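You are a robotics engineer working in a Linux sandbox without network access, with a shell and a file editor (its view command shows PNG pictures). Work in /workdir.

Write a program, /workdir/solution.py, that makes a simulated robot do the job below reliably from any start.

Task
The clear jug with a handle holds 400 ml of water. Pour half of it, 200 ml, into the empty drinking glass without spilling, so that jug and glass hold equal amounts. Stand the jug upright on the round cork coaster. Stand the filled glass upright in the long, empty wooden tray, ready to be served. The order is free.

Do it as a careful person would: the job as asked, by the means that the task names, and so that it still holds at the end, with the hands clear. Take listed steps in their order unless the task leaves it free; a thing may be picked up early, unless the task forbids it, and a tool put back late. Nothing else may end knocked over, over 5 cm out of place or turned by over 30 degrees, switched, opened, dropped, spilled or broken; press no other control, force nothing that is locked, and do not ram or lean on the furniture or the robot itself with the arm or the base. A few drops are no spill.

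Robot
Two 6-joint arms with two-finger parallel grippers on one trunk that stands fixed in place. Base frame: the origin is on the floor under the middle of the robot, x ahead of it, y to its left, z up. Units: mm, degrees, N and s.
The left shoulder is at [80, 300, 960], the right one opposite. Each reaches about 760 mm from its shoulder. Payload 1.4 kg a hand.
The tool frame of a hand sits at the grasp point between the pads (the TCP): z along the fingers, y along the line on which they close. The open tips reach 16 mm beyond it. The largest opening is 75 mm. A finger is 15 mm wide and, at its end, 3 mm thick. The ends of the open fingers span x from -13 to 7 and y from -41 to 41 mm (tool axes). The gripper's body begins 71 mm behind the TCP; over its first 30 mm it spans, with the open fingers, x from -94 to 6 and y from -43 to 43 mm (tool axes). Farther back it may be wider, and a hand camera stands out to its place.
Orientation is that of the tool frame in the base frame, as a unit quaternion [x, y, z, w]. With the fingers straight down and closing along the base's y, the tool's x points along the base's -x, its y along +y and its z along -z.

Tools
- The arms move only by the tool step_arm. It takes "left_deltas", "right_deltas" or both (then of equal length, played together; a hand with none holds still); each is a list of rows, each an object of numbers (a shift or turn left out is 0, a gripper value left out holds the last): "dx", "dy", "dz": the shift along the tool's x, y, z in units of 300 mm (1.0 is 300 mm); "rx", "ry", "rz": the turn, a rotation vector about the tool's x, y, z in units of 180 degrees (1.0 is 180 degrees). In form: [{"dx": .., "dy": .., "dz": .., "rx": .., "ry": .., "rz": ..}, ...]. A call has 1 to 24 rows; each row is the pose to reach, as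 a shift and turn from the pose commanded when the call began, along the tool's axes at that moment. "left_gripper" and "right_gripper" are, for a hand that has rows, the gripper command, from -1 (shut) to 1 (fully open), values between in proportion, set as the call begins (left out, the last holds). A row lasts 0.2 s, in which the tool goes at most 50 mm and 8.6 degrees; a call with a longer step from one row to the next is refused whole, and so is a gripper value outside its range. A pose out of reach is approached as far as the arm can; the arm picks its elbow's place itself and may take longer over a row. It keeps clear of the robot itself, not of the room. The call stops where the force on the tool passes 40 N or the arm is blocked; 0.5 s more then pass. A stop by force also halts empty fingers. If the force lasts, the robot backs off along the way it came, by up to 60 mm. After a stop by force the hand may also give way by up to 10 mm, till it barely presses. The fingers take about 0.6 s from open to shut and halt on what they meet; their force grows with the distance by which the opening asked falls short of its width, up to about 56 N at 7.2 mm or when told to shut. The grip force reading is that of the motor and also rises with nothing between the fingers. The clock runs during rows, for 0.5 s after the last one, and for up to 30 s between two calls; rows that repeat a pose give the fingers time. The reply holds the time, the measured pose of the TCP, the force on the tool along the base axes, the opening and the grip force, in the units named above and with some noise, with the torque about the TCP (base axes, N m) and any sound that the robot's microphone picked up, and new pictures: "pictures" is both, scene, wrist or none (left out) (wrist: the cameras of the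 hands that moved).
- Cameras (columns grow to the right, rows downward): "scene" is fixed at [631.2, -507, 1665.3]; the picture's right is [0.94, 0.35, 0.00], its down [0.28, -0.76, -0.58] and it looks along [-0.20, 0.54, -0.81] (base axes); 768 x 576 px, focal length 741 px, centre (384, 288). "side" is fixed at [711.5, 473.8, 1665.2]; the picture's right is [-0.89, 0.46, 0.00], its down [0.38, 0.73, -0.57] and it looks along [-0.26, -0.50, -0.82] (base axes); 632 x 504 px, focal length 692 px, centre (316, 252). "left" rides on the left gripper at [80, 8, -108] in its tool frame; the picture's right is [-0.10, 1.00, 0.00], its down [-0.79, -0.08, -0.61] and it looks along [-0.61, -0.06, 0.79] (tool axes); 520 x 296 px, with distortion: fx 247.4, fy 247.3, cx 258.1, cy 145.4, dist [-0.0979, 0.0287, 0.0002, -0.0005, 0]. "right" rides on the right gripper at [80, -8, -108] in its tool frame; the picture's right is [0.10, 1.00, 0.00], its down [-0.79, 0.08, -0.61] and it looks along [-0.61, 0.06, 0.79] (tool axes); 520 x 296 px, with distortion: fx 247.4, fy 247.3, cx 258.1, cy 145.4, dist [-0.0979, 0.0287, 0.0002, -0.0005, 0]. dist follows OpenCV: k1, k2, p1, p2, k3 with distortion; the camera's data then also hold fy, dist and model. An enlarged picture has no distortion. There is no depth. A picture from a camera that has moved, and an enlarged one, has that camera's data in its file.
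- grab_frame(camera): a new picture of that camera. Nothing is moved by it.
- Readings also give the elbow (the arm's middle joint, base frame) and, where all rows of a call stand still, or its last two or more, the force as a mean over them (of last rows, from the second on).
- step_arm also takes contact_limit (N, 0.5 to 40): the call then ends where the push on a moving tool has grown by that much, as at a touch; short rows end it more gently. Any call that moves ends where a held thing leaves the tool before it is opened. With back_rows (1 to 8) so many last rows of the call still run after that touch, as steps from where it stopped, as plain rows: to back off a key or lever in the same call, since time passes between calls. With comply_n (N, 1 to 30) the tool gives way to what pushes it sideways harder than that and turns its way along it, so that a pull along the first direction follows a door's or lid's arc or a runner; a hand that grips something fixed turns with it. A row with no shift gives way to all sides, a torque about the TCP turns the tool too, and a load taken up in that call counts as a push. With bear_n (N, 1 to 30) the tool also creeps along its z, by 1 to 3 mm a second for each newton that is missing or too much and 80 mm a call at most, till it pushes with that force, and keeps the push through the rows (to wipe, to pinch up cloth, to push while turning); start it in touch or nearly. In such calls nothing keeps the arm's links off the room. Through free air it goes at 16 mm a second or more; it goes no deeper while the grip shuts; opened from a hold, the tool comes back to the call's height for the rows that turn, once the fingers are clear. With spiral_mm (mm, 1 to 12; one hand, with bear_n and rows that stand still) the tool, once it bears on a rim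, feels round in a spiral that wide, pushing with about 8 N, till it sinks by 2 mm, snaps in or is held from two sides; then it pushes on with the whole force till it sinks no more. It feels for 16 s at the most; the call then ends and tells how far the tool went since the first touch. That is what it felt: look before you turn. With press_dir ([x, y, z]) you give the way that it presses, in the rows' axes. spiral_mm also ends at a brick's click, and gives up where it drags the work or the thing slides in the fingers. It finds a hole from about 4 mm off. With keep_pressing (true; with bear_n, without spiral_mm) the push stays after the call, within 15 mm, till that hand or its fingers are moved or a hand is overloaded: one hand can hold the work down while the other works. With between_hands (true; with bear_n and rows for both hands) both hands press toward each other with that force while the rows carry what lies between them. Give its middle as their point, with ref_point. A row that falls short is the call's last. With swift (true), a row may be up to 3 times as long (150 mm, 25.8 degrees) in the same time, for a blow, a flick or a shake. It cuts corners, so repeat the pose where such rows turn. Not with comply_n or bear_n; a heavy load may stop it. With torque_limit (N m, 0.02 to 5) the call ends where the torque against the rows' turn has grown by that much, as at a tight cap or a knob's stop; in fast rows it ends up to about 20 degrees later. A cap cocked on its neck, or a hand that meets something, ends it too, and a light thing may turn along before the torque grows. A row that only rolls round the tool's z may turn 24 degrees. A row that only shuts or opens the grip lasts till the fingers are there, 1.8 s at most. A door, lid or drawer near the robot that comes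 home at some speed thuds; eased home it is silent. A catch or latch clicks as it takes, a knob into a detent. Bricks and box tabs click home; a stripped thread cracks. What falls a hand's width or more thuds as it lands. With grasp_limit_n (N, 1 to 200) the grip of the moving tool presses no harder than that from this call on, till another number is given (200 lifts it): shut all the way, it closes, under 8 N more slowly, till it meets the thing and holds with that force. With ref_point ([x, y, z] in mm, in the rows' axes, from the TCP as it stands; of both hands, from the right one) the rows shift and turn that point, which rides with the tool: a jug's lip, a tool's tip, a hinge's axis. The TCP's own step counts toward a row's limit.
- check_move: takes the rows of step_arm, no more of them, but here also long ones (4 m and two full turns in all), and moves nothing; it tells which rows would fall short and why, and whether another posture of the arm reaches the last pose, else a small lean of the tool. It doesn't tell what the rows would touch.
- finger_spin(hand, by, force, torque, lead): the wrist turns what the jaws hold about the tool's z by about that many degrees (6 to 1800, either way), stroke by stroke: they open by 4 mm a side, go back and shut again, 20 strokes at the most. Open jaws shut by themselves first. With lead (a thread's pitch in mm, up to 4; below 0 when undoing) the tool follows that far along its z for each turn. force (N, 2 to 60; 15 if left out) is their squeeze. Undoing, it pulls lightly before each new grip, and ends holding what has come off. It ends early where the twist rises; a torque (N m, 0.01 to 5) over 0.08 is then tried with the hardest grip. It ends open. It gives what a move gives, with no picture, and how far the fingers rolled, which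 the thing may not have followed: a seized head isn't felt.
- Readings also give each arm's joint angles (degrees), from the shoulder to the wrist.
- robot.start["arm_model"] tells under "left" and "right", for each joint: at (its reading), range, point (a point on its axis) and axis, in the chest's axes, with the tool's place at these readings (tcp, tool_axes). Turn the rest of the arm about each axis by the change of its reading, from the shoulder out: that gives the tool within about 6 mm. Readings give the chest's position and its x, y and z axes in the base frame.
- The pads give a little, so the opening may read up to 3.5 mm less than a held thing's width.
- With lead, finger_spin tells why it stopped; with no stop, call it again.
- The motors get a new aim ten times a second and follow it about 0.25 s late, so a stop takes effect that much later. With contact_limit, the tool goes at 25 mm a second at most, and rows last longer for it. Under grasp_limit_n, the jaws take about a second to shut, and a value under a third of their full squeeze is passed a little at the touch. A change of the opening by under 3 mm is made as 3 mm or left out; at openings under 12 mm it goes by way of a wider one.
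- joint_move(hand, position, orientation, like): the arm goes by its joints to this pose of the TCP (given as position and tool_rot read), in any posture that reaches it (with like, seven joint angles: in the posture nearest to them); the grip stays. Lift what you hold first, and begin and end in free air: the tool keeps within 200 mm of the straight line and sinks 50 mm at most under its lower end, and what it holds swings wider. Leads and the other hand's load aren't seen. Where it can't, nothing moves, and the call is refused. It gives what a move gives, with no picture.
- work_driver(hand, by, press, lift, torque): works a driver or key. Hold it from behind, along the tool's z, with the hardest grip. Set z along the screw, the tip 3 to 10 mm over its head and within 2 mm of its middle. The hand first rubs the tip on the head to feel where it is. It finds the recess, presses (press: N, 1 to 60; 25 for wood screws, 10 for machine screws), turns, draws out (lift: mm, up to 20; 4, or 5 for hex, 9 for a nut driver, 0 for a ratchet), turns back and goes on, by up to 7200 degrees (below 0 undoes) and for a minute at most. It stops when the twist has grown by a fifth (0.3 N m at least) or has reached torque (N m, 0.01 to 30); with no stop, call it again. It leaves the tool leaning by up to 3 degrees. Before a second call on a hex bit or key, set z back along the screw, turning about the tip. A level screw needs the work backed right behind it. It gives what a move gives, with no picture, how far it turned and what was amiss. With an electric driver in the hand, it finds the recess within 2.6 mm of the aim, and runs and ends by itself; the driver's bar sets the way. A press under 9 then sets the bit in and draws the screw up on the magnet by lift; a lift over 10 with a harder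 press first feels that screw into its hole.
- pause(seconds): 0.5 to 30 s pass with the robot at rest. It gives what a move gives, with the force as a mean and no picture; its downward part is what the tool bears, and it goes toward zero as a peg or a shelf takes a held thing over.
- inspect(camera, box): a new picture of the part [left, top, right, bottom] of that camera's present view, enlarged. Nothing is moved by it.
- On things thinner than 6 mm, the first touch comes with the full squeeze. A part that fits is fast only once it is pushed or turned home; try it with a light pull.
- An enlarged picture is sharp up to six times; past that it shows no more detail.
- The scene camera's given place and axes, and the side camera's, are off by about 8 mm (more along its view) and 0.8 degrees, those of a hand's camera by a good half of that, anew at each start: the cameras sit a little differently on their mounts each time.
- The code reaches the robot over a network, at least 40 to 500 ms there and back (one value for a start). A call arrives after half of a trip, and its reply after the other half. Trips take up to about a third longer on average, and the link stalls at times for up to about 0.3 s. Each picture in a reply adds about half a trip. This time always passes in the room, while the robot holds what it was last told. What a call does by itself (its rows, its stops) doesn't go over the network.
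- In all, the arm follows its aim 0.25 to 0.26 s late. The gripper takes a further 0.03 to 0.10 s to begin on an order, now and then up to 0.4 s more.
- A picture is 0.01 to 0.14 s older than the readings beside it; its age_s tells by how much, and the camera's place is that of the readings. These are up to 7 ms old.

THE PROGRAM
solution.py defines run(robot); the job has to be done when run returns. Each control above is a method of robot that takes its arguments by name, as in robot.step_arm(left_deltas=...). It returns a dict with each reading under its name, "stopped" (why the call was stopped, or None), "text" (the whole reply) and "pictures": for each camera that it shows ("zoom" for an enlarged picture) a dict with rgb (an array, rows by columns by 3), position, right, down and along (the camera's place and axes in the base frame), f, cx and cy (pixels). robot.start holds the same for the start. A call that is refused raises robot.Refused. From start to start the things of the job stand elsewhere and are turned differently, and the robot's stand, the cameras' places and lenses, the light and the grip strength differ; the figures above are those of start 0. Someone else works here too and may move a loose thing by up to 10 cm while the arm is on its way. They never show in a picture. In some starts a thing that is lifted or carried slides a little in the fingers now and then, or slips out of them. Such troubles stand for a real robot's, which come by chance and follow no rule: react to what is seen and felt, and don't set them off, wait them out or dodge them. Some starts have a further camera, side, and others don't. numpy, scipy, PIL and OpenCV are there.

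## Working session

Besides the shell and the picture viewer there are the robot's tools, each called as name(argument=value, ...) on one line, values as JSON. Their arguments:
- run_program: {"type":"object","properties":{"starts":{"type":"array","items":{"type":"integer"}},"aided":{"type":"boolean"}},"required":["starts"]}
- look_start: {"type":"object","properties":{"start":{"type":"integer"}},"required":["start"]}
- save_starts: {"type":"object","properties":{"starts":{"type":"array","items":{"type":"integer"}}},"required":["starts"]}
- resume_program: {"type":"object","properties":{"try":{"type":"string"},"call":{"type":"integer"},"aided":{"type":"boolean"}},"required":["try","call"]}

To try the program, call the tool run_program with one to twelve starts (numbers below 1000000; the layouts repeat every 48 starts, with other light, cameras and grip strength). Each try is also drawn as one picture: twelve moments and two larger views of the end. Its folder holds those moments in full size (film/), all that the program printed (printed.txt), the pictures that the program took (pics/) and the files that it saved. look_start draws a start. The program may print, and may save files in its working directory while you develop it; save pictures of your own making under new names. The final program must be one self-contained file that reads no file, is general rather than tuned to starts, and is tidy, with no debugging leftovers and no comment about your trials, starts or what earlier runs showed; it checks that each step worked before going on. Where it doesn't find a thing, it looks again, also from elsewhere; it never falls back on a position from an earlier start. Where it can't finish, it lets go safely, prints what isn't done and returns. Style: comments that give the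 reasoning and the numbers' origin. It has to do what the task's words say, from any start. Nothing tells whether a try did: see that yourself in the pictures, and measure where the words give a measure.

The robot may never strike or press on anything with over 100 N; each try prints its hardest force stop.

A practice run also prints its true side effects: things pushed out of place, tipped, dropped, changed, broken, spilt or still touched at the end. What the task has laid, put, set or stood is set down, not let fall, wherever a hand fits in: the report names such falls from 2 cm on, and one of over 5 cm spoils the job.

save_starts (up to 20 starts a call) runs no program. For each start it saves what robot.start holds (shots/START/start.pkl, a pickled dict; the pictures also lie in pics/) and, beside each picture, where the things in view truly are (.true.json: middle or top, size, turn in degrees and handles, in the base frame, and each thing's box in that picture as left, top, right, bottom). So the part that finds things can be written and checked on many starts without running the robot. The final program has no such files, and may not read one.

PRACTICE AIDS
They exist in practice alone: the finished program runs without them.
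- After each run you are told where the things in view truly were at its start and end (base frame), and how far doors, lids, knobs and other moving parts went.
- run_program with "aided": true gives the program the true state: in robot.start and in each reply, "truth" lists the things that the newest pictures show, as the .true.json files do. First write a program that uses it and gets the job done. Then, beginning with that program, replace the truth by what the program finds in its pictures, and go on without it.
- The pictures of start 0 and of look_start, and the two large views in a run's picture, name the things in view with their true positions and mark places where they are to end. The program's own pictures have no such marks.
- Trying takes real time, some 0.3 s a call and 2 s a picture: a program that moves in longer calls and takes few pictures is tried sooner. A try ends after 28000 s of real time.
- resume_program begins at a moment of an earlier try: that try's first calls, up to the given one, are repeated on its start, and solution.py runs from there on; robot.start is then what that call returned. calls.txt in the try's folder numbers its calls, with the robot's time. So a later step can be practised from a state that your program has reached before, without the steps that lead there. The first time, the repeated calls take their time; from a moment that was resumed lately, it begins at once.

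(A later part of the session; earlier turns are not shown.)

```bash
cd /workdir; cat src/e_job.py
```

```text
# ---------------------------------------------------------------- the job

THINGS = ("coaster", "tray", "jug", "glass")
EMPTY = {"jug": 0.32, "glass": 0.22}  # kg, from how far they bend the arm
STANDS_ON = {"jug": 6, "glass": 4}  # the coaster's thickness, and that of the tray's floor
STATED = 400.0  # ml in the jug, by the task
OFF_COASTER = 16.0  # so far from the coaster's middle, the jug's foot of radius 44 overhangs it by 10 mm
ROUNDS = 14  # the job takes two to four; the rest are for slips and things that get moved


class Pouring:
    """The right hand tips the jug over the glass while the left hand's camera watches both."""

    def __init__(self, job, heading, floor, lean):
        self.job, self.hold, self.arm, self.glass = job, job.hold, job.right, job.places["glass"]
        self.heading, self.floor, self.lean, self.tilt = heading, floor, lean, READY
        self.righting = np.eye(4)  # sets the camera's place right, by the glass that stands before it
        self.dry = 0.0  # lines in the empty glass that could pass for the water's edge

    def poses(self, tilts):
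        return pouring(self.glass, self.heading, tilts, self.floor, self.lean)

    def view(self, points):
        view = self.job.eyes.hand(self.job.left, points)
        view.camera = self.righting @ view.camera
        return view

    def jug_view(self):
        return self.view(moved(self.hold.pose, np.vstack([ring(60, 182), ring(50, 70)])))

    def glass_view(self):
        view = self.view(around("glass", self.glass, 12))
        if view.rate("glass", self.glass, 0.7 * view.scale(self.glass[:3, 3]), 2) < 0.2:
            raise Trouble("the glass has been moved")
        return view

    def miss(self, pose):
        """How far the lip of a jug at this pose is from its place."""
        return np.linalg.norm(moved(pose, [LIP]) - moved(self.poses(self.tilt), [LIP]))

    def strayed(self):
        """Whether the lip has left its place. It may be 25 mm off before the stream meets the rim."""
        pose, rating = self.jug_view().fit("jug", self.hold.pose, 5, 5, 2.5, self.arm.pose[:3, 3])
        return rating < 0.18 or self.miss(pose) > 17

    def level(self):
        """Reads the ml in the glass off the edge of the water, and tells whether that showed."""
        heights, clarity = self.glass_view().water("glass", self.glass)
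        amounts = np.array([volume("glass", height) for height in heights])
        clarity = (clarity - 0.7 * self.dry) * (amounts > self.job.poured - 20) * (amounts < self.job.poured + 110)
        if clarity.max() > 0.22:
            self.job.poured = amounts[clarity.argmax()]
        return clarity.max() > 0.22

    def tip(self, tilt, pace=12):
        poses, self.tilt = self.poses(np.linspace(self.tilt, tilt, 12)), tilt
        self.hold.mass = self.job.mass("jug")
        self.arm.follow(self.arm.joints(poses @ self.hold.grip), pace=pace, mass=self.hold.mass, learn=False)

    def aim(self, tilt, within):
        """Brings the lip to its place, at a tilt at which nothing runs yet."""
        for count in range(5):
            pose = self.job.eyes.held(self.hold, self.jug_view())
            if pose is None:
                raise Trouble("the jug's mouth is not to be seen")
            self.job.hangs(pose)
            self.job.check_handle()
            if self.tilt == tilt and self.miss(pose) < within + count:
                return
            self.glass_view()
            self.tilt, self.lean = tilt, self.job.plan.pouring_lean(self.hold, self.heading, self.floor)
            self.arm.straight(self.poses(tilt) @ self.hold.grip, pace=12)
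        raise Trouble("the lip doesn't come to rest over the glass")

    def stream(self, goal):
        """Tips the jug by little steps till the glass seems to hold goal. Tells whether the lip kept its place."""
        job, last, then, late = self.job, self.job.poured, 0.0, 4.0
        while True:
            self.level()
            now = self.arm.reading["clock"]
            rate, left = max(0, job.poured - last) / (now - then), goal - job.poured
            last, then = job.poured, now
            if left < rate:
                return True
            if self.strayed():
                return False
            # Water comes at 64 degrees, and each further degree lets out 17 ml.
            due = 63 + job.poured / 17 + (STATED - 2 * job.half()) / 17
            late = self.tilt - due if rate > 2 else late  # the tilt is only known to some degrees
            if self.tilt > due + late + 5:
                raise Trouble("the water in the glass is not seen to rise")
            # A step is as big as will bring a third of what is missing, less what is still running.
            step = max(np.clip((left / 3 + 4 - rate) / 17, 0, 1.1), min(2, due - 2 - self.tilt) * (rate < 1))
            if step > 0.1:
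                self.tip(self.tilt + step)
            else:
                self.arm.wait(0.5)

    def run(self, righting):
        self.righting, job, goal = righting, self.job, self.job.half()
        try:
            for tilt, within in ((38, 18), (48, 10), (56, 6)):
                self.aim(tilt, within)
            if not job.poured:
                self.dry = self.glass_view().water("glass", self.glass)[1].clip(0)
            for _ in range(5):
                # Waves lift the water's edge by 4 ml on average, so the last word is a picture of still water.
                steady = self.stream(goal + 3)
                self.tip(max(56, self.tilt - 8) if steady else 56, 30)
                self.arm.wait(2.5)
                job.shared = self.level() and job.poured > goal - 8
                if job.shared:
                    break
                if not steady:
                    self.aim(56, 6)
        finally:
            self.tip(READY, 40)


class Job:
    def __init__(self, robot):
        self.robot = robot
        self.arms = self.left, self.right = Arm(robot, "left"), Arm(robot, "right")
        self.eyes = Eyes(robot, self.arms)
        self.places = {}  # the things that stand on the desk
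        self.plan = Planner(self.arms, self.places, self.eyes.shown)
        lenses = [camera.given[:3, 3] for camera in self.eyes.cameras]
        self.parking = {arm: self.plan.parking(arm, lenses) for arm in self.arms}
        self.hold = None  # set while fingers are at a vessel
        self.inside = False  # they have gone on to straddle its wall or handle
        self.view = None  # the last close look at a standing vessel
        self.fills = []  # measures of what the jug held at first
        self.poured = 0.0
        self.shared = False

    def mass(self, name):
        return EMPTY[name] + (STATED - self.poured if name == "jug" else self.poured) / 1000

    # ------------------------------------------------------------ looking

    def travel(self, arm, pose, least_room=-8):
        room, route = self.plan.route(arm, pose)
        if room < least_room:
            raise Trouble(f"something is in the {arm.side} arm's way")
        arm.follow(route, pace=40)

    def park(self, arm):
        if distance(arm.target, self.parking[arm]) > 1:
            self.travel(arm, self.parking[arm], -np.inf)
            arm.grip(75)

    def covered(self):
        """Whether the jug stands or hangs over the coaster, which then shows dimly and bent, or not at all."""
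        jug = self.jug()
        return jug is not None and "coaster" in self.places and distance(jug, self.places["coaster"]) < 60

    def jug(self):
        return self.hold.pose if self.hold and self.hold.name == "jug" else self.places.get("jug")

    def refresh(self):
        """Takes each thing's place from the surest fixed camera that has seen it."""
        heights = dict.fromkeys(THINGS, DESK)
        if len(self.places.keys() & {"coaster", "tray"}) == 2:
            for name in self.places.keys() & STANDS_ON:
                heights[name] += STANDS_ON[name] * (self.off_goal(name) < 40)
        self.eyes.match(heights)
        for name, z in heights.items():
            if self.eyes.seers(name):
                self.places[name] = self.eyes.seers(name)[0].place(name, z)
            elif name in self.places:
                self.places[name] = standing(*self.places[name][:2, 3], heading_of(self.places[name]), z)

    def track(self, names=None):
        """Follows the standing things by the fixed cameras, or looks for the named ones anywhere.

        Tells for each whether it is "still", "moved" or, with None, not seen.
        """
        found, wides = {}, {}
        for name in names or [name for name in THINGS if name in self.places]:
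            slack = 25 if name == "coaster" and self.covered() else 10
            jug = self.jug() if found.get("jug", True) else None
            found[name] = self.eyes.find(name, self.places.get(name), bool(names), jug, slack, wides)
            self.refresh()
        return found

    def survey(self):
        """Finds all things anew; a hand goes to look for what the fixed cameras don't see."""
        for name, found in self.track(THINGS).items():
            if not found and not (name == "coaster" and self.covered()):
                self.eyes.forget(name)
                self.seek(name)
        self.refresh()

    def seek(self, name):
        """Looks over the desk from several sides, with the hand well above all that stands there."""
        for arm, x, y, heading in ((self.right, 300, -120, 0), (self.left, 300, 120, -10), (self.right, 330, -330, 45),
                                   (self.left, 330, 330, -50), (self.right, 430, -60, 10), (self.left, 240, 0, -30)):
            self.travel(arm, shift(x, y, 985) @ pointing(heading, 80))
            self.eyes.calibrate(arm)
            found = self.track([name])[name]
            for guess in [] if found else self.eyes.hand(arm).search(name, 4):
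                place, _, rating = self.locate(arm, name, guess, 15)
                found = rating > 0.45 and (name != "glass" or distance(place, self.places["jug"]) > 70)
                if found:
                    self.places[name] = place
                    self.refresh()
                    break
            self.park(arm)
            if found:
                return
        raise Trouble(f"the {name} is not to be seen standing anywhere")

    def locate(self, arm, name, guess, doubt):
        """A standing thing by a hand's camera: its place, the tilted pose that it shows in, and the rating.

        The hand is truly turned some degrees from its reading, so the thing seems to lean. Standing
        it upright about the fingertips takes that error out.
        """
        self.view = self.eyes.hand(arm, around(name, guess, 1.5 * doubt))
        self.view.level = self.poured and level_of("glass", self.poured)
        seen, rating = self.view.fit_standing(name, guess, doubt, 11, 3, arm.pose[:3, 3])
        return levelled(seen, arm.pose[:3, 3]), seen, rating

    def correct(self, name, place):
        """Sets the fixed cameras right by where a hand has found a thing."""
        before, seers = self.places[name], self.eyes.seers(name)
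        known = seers and seers[0].doubt < 6
        self.places[name] = standing(*place[:2, 3], heading_of(place), before[2, 3])
        for camera in seers:
            camera.learn(name, self.places[name])
        self.refresh()
        # What only a hand has seen goes along, once the change is due to the arms' errors and not the cameras'.
        for other in self.places:
            if known and not self.eyes.seers(other):
                self.places[other] = shift(*(self.places[name] - before)[:3, 3]) @ self.places[other]

    def confirm(self, name, place):
        """Checks that nothing has been moved, and that the fixed cameras agree with a hand's look."""
        shifted = [other for other, found in self.track().items() if found == "moved"]
        if shifted or distance(place, self.places[name]) > 30:
            raise Trouble(f"the {(shifted or [name])[0]} has been moved")
        self.correct(name, place)

    def off_goal(self, name):
        """How far the jug is from the coaster's middle, or the glass from the room that it has in the tray."""
        if name == "jug":
            return distance(self.places["jug"], self.places["coaster"])
        local = (inverse(self.places["tray"]) @ self.places["glass"])[:2, 3]
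        return np.linalg.norm((abs(local) - [86, 26]).clip(0))

    # ------------------------------------------------------------ taking and standing

    def look(self, hold):
        """Looks at a vessel from where the hand will come, and gives its place as this arm reckons it."""
        arm, name = hold.arm, hold.name
        self.travel(arm, self.plan.viewpoint(arm, name, bearing((self.places[name] @ hold.grip)[:3, 2])))
        self.eyes.calibrate(arm)
        place, seen, rating = self.locate(arm, name, self.places[name], 18)
        if rating < 0.35:
            raise Trouble(f"the {name} is not where it was")
        if name == "jug" and not self.poured:
            self.measure_fill(seen)
        if distance(place, self.places[name]) > 25:
            # Either it was moved while the arm hid it, or the fixed cameras are far off.
            self.park(arm)
            if self.track()[name] == "still" or not self.eyes.seers(name):
                for camera in self.eyes.cameras:
                    camera.distrust()
                self.correct(name, place)
        self.confirm(name, place)
        return place

    def take(self, hold, place):
        """Looks at a vessel from just outside the grip until the hand is lined up, and takes it up."""
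        arm, name = hold.arm, hold.name
        # Jaws that stand this wide pass the bar or the wall with some 10 or 20 mm to spare.
        arm.grip(32 if hold.by_handle else 44)
        self.travel(arm, hold.outside(place @ hold.grip))
        self.hold = hold
        for count in range(5):
            arm.settle()
            found, seen, rating = self.locate(arm, name, place, 9)
            if rating < 0.18:
                raise Trouble(f"the {name} is not before the hand")
            wanted = found @ hold.grip
            wanted[:3, :3] = (seen @ hold.grip)[:3, :3]
            miss = np.linalg.norm((hold.outside(wanted) - arm.pose)[:3, 3])
            if miss > 40:
                raise Trouble(f"the {name} has been moved")
            # So near, the fingers hide much and sights scatter by some mm, so later ones count by half.
            place, hand = (between(place, found, 3)[1], between(hand, wanted, 3)[1]) if count else (found, wanted)
            if miss < (10 if count else 7):
                break
            arm.straight(hold.outside(hand), pace=15)
        else:
            raise Trouble(f"the hand doesn't come to rest before the {name}")
        self.confirm(name, place)
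        self.inside = True
        arm.straight(hand, pace=8)
        arm.settle()
        arm.grip(0)
        if not (10 < arm.opening < 21 if hold.by_handle else SHUT < arm.opening < 22):
            raise Trouble(f"the fingers missed the {name}")
        arm.relax()
        hold.home = self.places.pop(name)
        hold.grip = hold.planned = inverse(standing(*hold.home[:2, 3], heading_of(place), hold.home[2, 3])) @ arm.pose
        self.eyes.forget(name)
        arm.load_at = (inverse(hold.grip) @ WEIGHS_AT[name])[:3]
        lift = arm.joints(between(arm.target, shift(0, 0, DESK + LIFTS[name] + 4 - hold.home[2, 3]) @ arm.target))
        arm.follow(np.vstack([[arm.aim] * 9, lift]), pace=8, learn=False,
                   mass=np.r_[np.linspace(0, hold.mass, 9), np.full(len(lift), hold.mass)])

    def hangs(self, pose):
        """Corrects the grip by how the held vessel is seen to hang; it sags and slides in the fingers."""
        self.hold.grip = inverse(pose) @ self.hold.arm.pose

    def review(self):
        """Looks at the held vessel and at the standing things. Tells whether these are where they were."""
        self.hold.arm.settle()
        pose = self.eyes.held(self.hold)
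        if pose is not None:
            self.hangs(pose)
        return "moved" not in self.track().values()

    def carry(self, way):
        """Takes the held vessel along a way, with a look after each stage. Gives up where something has changed."""
        hold, arm, grip = self.hold, self.hold.arm, self.hold.grip
        margin = min(GOOD, arm.margin(arm.joints(way @ grip)).min())
        while len(way) > 1:
            stage = self.plan.stage(hold, way)
            arm.follow(arm.joints(stage @ hold.grip), pace=20)
            way = way[len(stage) - 1:]
            if (not self.review() or angle_between(grip, hold.grip) > 12
                    or arm.margin(arm.joints(way @ hold.grip)).min() < margin - 10):
                return False
        return True

    def deliver(self):
        """Carries the held vessel to its goal, looks whether it hangs right over it, and stands it there."""
        hold, arm, arrived = self.hold, self.hold.arm, False
        self.review()
        for count in range(9):
            if not arrived:
                room, end, way = self.plan.delivery(hold, self.liking(hold.name))
                arrived = self.carry(way)
            # A grip that has changed may have taken the room that the plan counted on.
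            elif self.plan.loaded(hold, np.array([way[-1], end]), skip=["tray"]).min() < min(room, GOOD) - 7:
                arrived = False
            elif (distance(hold.pose, way[-1]) < 6 + count
                  and np.linalg.norm(rotation_of(inverse(way[-1]) @ hold.pose)[:2]) < 3.5 + count / 2):
                return self.lower(end)
            else:
                arrived = self.carry(between(arm.target @ inverse(hold.grip), way[-1]))
        raise Trouble(f"the {hold.name} doesn't come to rest over its place")

    def lower(self, end):
        """Lowers the held vessel till the hand no longer follows, and eases the arm of its load there.

        The steps are small, as the soft wrist shoves the foot aside by as much as it is ordered too low.
        """
        arm, lags = self.hold.arm, []
        for height in range(12, -50, -5):
            arm.straight(shift(0, 0, height) @ end @ self.hold.grip, pace=6, learn=False)
            lags.append(arm.pose[2, 3] - arm.target[2, 3])
            if lags[-1] > min(lags) + 4:
                break
        touch = arm.joints(shift(0, 0, lags[-1] - 3) @ arm.target)
        arm.follow(np.array([touch] * 9), pace=6, mass=0.0, learn=False)
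        self.withdraw()

    def withdraw(self):
        """Opens the fingers and draws them clear of the vessel."""
        hold, arm = self.hold, self.hold.arm
        place = self.places.setdefault(hold.name, standing(*hold.pose[:2, 3], heading_of(hold.pose)))
        if self.inside:
            arm.relax()
            arm.grip(32 if hold.by_handle else 44)
            # A jug that rocks flat may bring its handle deeper in between the fingers.
            deeper = min(0, (inverse(arm.pose) @ place @ HANDLE_GRIP)[2, 3]) if hold.by_handle else 0
            arm.straight(hold.outside(arm.target) @ shift(0, 0, deeper), pace=10)
        self.hold, self.inside = None, False
        arm.straight(shift(0, 0, 90) @ arm.target @ turn("y", 15) if hold.by_handle else shift(0, 0, 15) @ arm.target)

    def clear(self):
        """Ends whatever the hands are at, safely, and takes them out of the way."""
        hold = self.hold
        if hold and hold.arm.mass and hold.arm.opening > SHUT:
            self.park(self.left if hold.arm is self.right else self.right)
            self.deliver()
        elif hold:
            self.withdraw()
        for arm in self.arms:
            self.park(arm)

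    def let_go(self):
        """The last resort: whatever is still held is stood down right below where it hangs."""
        for _ in range(3):
            try:
                if self.hold and self.hold.arm.mass:
                    self.lower(standing(*self.hold.pose[:2, 3], heading_of(self.hold.pose)))
                return self.clear()
            except (Trouble, self.robot.Refused) as trouble:
                print(f"Trouble: {trouble}.")

    # ------------------------------------------------------------ pouring

    def measure_fill(self, seen):
        heights, clarity = self.view.water("jug", seen)
        clarity[(heights < 50) | (heights > 95)] = 0
        if clarity.max() > 0.35:
            self.fills.append(volume("jug", heights[clarity.argmax()]))

    def half(self):
        """The ml to pour. The jug's level reads to within 20 ml; only beyond that does it overrule the task's figure."""
        fill = np.median(self.fills) if self.fills else STATED
        return np.interp(abs(fill - STATED), [15, 30], [STATED, fill]) / 2

    def check_handle(self):
        """The hand makes up for a jug that has swivelled a little; beyond that it is better taken anew."""
        if angle_between(self.hold.grip, self.hold.planned) > 28:
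            raise Trouble("the jug has turned in the fingers")

    def approach(self):
        """Brings the jug up to the glass, wherever that stands by then."""
        self.review()
        for _ in range(5):
            self.check_handle()
            heading, floor, lean, way = self.plan.pour(self.hold)
            if self.carry(way):
                return Pouring(self, heading, floor, lean)
        raise Trouble("the jug doesn't get to the glass")

    def pour(self):
        """Brings the jug up to the glass and the left hand's camera up to both, and pours."""
        pouring = self.approach()
        self.travel(self.left, self.plan.watch(self.left, self.hold, pouring.poses(np.array([READY, 50, 80]))))
        self.eyes.calibrate(self.left)
        place, seen, rating = self.locate(self.left, "glass", pouring.glass, 15)
        if rating < 0.35 or distance(place, pouring.glass) > 35 or self.track()["glass"] == "moved":
            raise Trouble("the glass has been moved")
        pouring.run(pouring.glass @ inverse(seen))
        self.park(self.left)

    # ------------------------------------------------------------ the whole

    def undone(self):
        undone = [] if self.shared else ["the water is not shared"]
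        if len(self.places) < len(THINGS):
            return undone + ["jug and glass are not known to stand where they should"]
        return (undone + ["the jug is not on the coaster"] * int(self.off_goal("jug") > OFF_COASTER)
                + ["the glass is not in the tray"] * int(self.off_goal("glass") > 10))

    def handle(self):
        return Hold(self.right, "jug", self.mass("jug"), HANDLE_GRIP, self.places.get("jug"), by_handle=True)

    def liking(self, name):
        """A jug that is still to be poured from should be stood with its handle toward the hand."""
        return self.plan.handle_liking(self.handle()) if name == "jug" and not self.shared else None

    def next_hold(self, arms, least_room):
        """How to take the vessel that is to be moved next."""
        if not self.shared and self.plan.standing_room(self.handle(), self.places["jug"]) > least_room:
            return self.handle()
        if not self.shared or self.off_goal("jug") > OFF_COASTER:
            return self.plan.pinch("jug", self.mass("jug"), [self.right], self.liking("jug"))
        return self.plan.pinch("glass", self.mass("glass"), arms)

    def advance(self):
        """Does the next thing that is to do. The grip is chosen anew once a hand has looked."""
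        hold = self.next_hold(self.arms, 0.8 * GOOD)
        place = self.look(hold)
        again = self.next_hold([hold.arm], 0.6 * GOOD)
        if again.name != hold.name:
            return
        self.take(again, between(place, self.places[hold.name], 3)[1])
        if again.by_handle:
            self.pour()
        self.deliver()


def run(robot):
    job = Job(robot)
    for arm in job.arms:
        arm.straight(shift(*arm.target[:2, 3], 990) @ pointing(bearing(arm.target[:3, 3] - arm.base), 70))
    troubles = []
    for rounds_left in range(ROUNDS, -1, -1):
        try:
            job.clear()
            job.survey()
            if not (job.undone() and rounds_left):
                break
            job.advance()
            troubles.clear()
        except (Trouble, robot.Refused) as trouble:
            print(f"Trouble: {trouble}.")
            troubles.append(str(trouble))
            if troubles.count(str(trouble)) == 4:
                break
    job.let_go()
    print("Not done: " + "; ".join(job.undone()) + "." if job.undone() else f"Done: the glass holds {job.poured:.0f} ml.")
```

```bash
cd /workdir; cat dev/ed.py dev/trace.py dev/mk.sh dev/lg.sh dev/flow.sh dev/sum.sh; ls runs | tail -30
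```

```text
def sub(p,a,b):
    s=open(p).read();assert s.count(a)==1,(p,a,s.count(a));open(p,'w').write(s.replace(a,b))
def cut(p,a,b,new):
    s=open(p).read();i=s.index(a);j=s.index(b,i) if b else len(s);open(p,'w').write(s[:i]+new+s[j:])
A,B,C,D,E=['/workdir/src/'+f+'.py' for f in('a_head','b_arm','c_plan','d_sight','e_job')]
T,M,O=['/workdir/dev/'+f+'.py' for f in('trace','mock','off')]


# ---- development tracing (not part of the final program)
import pickle as _pk
np.set_printoptions(precision=1,suppress=True,linewidth=200,legacy='1.25')
_N={'jug':'water jug','glass':'tumbler','coaster':'coaster','tray':'string tray'}
_S=dict(n=0,t=0,truth=[],cam='',pic=0);_fits=[];_f=open('log.txt','w')
def _log(*a): print('%3d %5.1f'%(_S['n'],_S['t']),*a,file=_f,flush=True)
class _Counted:
    def __init__(s,robot): s.robot=robot;s.start=robot.start;s.Refused=robot.Refused
    def __getattr__(s,k):
        def f(**kw):
            _S['n']+=1;r=getattr(s.robot,k)(**kw);_S['t']=r.get('clock',_S['t'])
            if k=='inspect': _S.update(truth=r.get('truth',[]),cam=kw['camera'],pic=_S['n'])
            for l in r['text'].split('\n'):
                if 'reach' in l or 'sound' in l or 'heard' in l: _log('!!',l[:200])
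            if r['stopped']: _log('!! STOP',r['stopped'].split(';')[0].split('(the')[0][10:])
            return r
        return f
def _err(name,pose,truth):
    for t in truth:
        if t['name']==_N[name] and 'centre' in t:
            c=moved(pose,[{'jug':[18,0,84],'glass':[0,0,46],'coaster':[0,0,3],'tray':[0,0,20]}[name]])[0]
            return 'err %s tilt %.0f/%s'%((c-t['centre']).round().astype(int),np.degrees(np.arccos(min(1,pose[2,2]))),t['tilt'])+(' yaw %.0f'%wrapped(heading_of(pose)-t['yaw']) if name=='jug' else '')
    return ''
def _wrap(cls,m,after=None,before=None):
    g=getattr(cls,m)
    def f(*a,**k):
        if before: before(*a,**k)
        r=g(*a,**k)
        if after: after(r,*a) if m!="follow" else after(r,*a[:2])
        return r
    setattr(cls,m,f)
_wrap(View,'__init__',lambda r,s,*a:s.__dict__.update(_n=_S['pic'],_truth=_S['truth'],_cam=_S['cam']))
def _fit(r,s,name,guess,aside,*a):
    _fits.append(dict(n=s._n,cam=s._cam,name=name,guess=guess,args=(aside,*a),pose=r[0],rating=r[1],camera=s.camera.copy(),truth=s._truth,free=np.packbits(s.free)))
    _log('    fit',s._n,s._cam,name,'%.2f'%r[1],'s%.1f'%s.scale(r[0][:3,3]),'from guess',(r[0]-guess)[:3,3].round().astype(int),_err(name,r[0],s._truth))
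_wrap(View,'fit',_fit)
_wrap(Job,'track',lambda r,s,*a:_log('  track',*['%s %s %s %d'%(k,v,s.places[k][:2,3].round().astype(int) if k in s.places else '',len(s.eyes.seers(k))) for k,v in r.items()],'off',*[c.offset.round().astype(int) for c in s.eyes.cameras]))
_wrap(Eyes,'calibrate',lambda r,s,arm:_log('  mount',arm.side,s.mount_errors[arm][0],'%.2f'%s.mount_errors[arm][1]))
_wrap(Job,'locate',lambda r,s,arm,name,g,d:_log('  locate',name,'%.2f'%r[2],(r[0]-g)[:3,3].round().astype(int),_err(name,r[0],_S['truth'])))
def _water(r,s,name,pose):
    z,c=r;c=c.copy();o=[]
    for _ in range(2): i=c.argmax();o.append('%.1f:%.2f (%.0f ml)'%(z[i],c[i],volume(name,z[i])));c[abs(z-z[i])<4]=-1
    _log('  water',name,*o,[t['tilt'] for t in s._truth if t['name']=='water jug'])
_wrap(View,'water',_water)
def _miss(r,s,J):
    F=standing(*s.glass[:2,3],s.heading+180)
    _log('  mouth lip',moved(inverse(F)@J,[LIP])[0].round(),'miss %.0f tilt %.1f/%.1f lean %.0f'%(r,np.degrees(np.arccos(J[2,2])),s.tilt,s.lean),'slid',rotation_of(inverse(J)@s.arm.pose@inverse(s.hold.planned)).round())
_wrap(Pouring,'miss',_miss)
_wrap(Pouring,'strayed',lambda r,s:r and _log('STRAYED'))
_wrap(Pouring,'tip',lambda r,s,b,*k:_log('  tip %.1f'%b,'read %.1f'%np.degrees(np.arccos(s.hold.pose[2,2]))))
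_wrap(Pouring,'run',None,lambda s,*a:_log('FILL'))
_wrap(Job,'review',lambda r,s:_log('  review',r,'foot',s.hold.pose[:3,3].round(),'tilt %.0f'%np.degrees(np.arccos(s.hold.pose[2,2])),'slid',rotation_of(s.hold.grip@inverse(s.hold.planned)).round()))
_wrap(Job,'take',lambda r,s,h,p:_log('took',h.arm.opening),lambda s,h,p:_log('TAKE',h.name,h.arm.side,'handle' if h.by_handle else 'pitch %.0f'%np.degrees(np.arcsin(-h.grip[2,2]))))
_wrap(Planner,'delivery',lambda r,s,h,*a:_log('  landing room %.0f'%r[0],r[1][:3,3].round(),'lift %.0f lean %.0f'%(r[2][-1][2,3]-750,np.degrees(np.arccos(min(1,r[1][2,2]))))))
_wrap(Planner,'route',lambda r,s,arm,p:r[0]<6 and _log('  route room %.0f'%r[0]))
for _m in('clear','deliver','seek','lower'): _wrap(Job,_m,None,lambda s,*a,m=_m:_log(m.upper()))
_wrap(Job,'survey',lambda r,s:_log('SURVEYED off goal %.0f %.0f'%(s.off_goal('jug'),s.off_goal('glass')),'fills',np.round(s.fills),'poured %.0f'%s.poured))
_wrap(Job,'withdraw',None,lambda s:_log('WITHDRAW above aim %.0f'%(s.hold.arm.pose-s.hold.arm.target)[2,3],s.hold.pose[:3,3].round()))
_wrap(Arm,'relax',lambda r,s:_log('  relaxed',(s.pose-s.target)[:3,3].round()))
_wrap(View,'turned_held',lambda r,s,h:_log('WIDE',s._cam))
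_wrap(Arm,'straight',lambda r,s,p:_S.get('low') and _log('    lag',(s.pose-s.target)[:3,3].round(1)))
_wrap(Job,'lower',None,lambda *a:_S.update(low=1));_wrap(Job,'withdraw',None,lambda *a:_S.update(low=0))
_wrap(Arm,'grip',None,lambda s,w:w==0 and _log('  closing at',(s.pose-s.target)[:3,3].round()))
_wrap(Arm,'swing',lambda r,s,o:_log('    swing %.0f'%np.linalg.norm((s.frames(o)[-1]-s.pose)[:3,3])))
_wrap(Trouble,'__init__',lambda r,s,*a:_log('TROUBLE',a[0][:60]))
_run=run
def run(robot):
    try: _run(_Counted(robot))
    finally: _pk.dump(_fits,open('fits.pkl','wb'))
def _follow(r,s,path,**k):
    d=(s.pose-s.target)[:3,3]
    if np.linalg.norm(d)>14 or s.margin(s.order)<2: _log('    off aim',s.side,d.round(),'aim',s.aim.round(),'order',s.order.round())
_wrap(Arm,'follow',lambda r,s,path,**k:_follow(r,s,path))
#!/bin/sh
cd /workdir; cat src/a_head.py src/b_arm.py src/c_plan.py src/d_sight.py src/e_job.py "$@" > solution.py; python -m py_compile solution.py && wc -l solution.py
#!/bin/sh
# compact view of a run's log: lg.sh run from to
awk -v a=$2 -v b=$3 '$1>=a && $1<=b' $1/log.txt | grep -v -E "fit [0-9]+ (scene|side) (coaster|tray)" | awk '!($3=="fit" && ($5=="scene"||$5=="side") && substr($8,2)+0<1.3) && !($3=="fit" && $7<0.2)' | sed 's/coaster/c/;s/tray/t/;s/still/s/g;s/from guess/d/;s/\[ */[/g' | tr -s ' ' | cut -d' ' -f1,2,3- | cut -c1-140
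#!/bin/sh
for d in "$@"; do echo "== $d"; awk '$3=="FILL"{printf "\nFILL "} $3=="tip"{t=$4} $3=="water"&&$4=="glass"{split($5,a,":");sub(/\(/,"",$6);if(a[2]>0.2)printf "%.0fs/%s:%s%s ",$2,t,$6,(a[2]<0.35?"?":"");else printf "-"} END{print ""}' $d/log.txt; done
#!/bin/sh
# one compact paragraph for each run folder
for d in "$@"; do echo "== $d"; grep -E "TAKE|took|TROUBLE|!!|SEEK|route room|FILL" $d/log.txt | cut -c1-170 | awk '{n=$1;$1="";$2="";printf "%s:%s |",n,$0}END{print ""}' | tr -s ' '; grep SURVEYED $d/log.txt | tail -1; done
041_start25
041_start28
041_start3
042_start10
043_start10
044_start10
045_start0
045_start10
045_start18
045_start23
045_start25
045_start28
046_start18
046_start23
046_start25
046_start32
046_start6
046_start9
047_start1
047_start13
047_start14
047_start19
047_start20
047_start22
047_start24
047_start26
047_start27
047_start30
047_start5
047_start8
```

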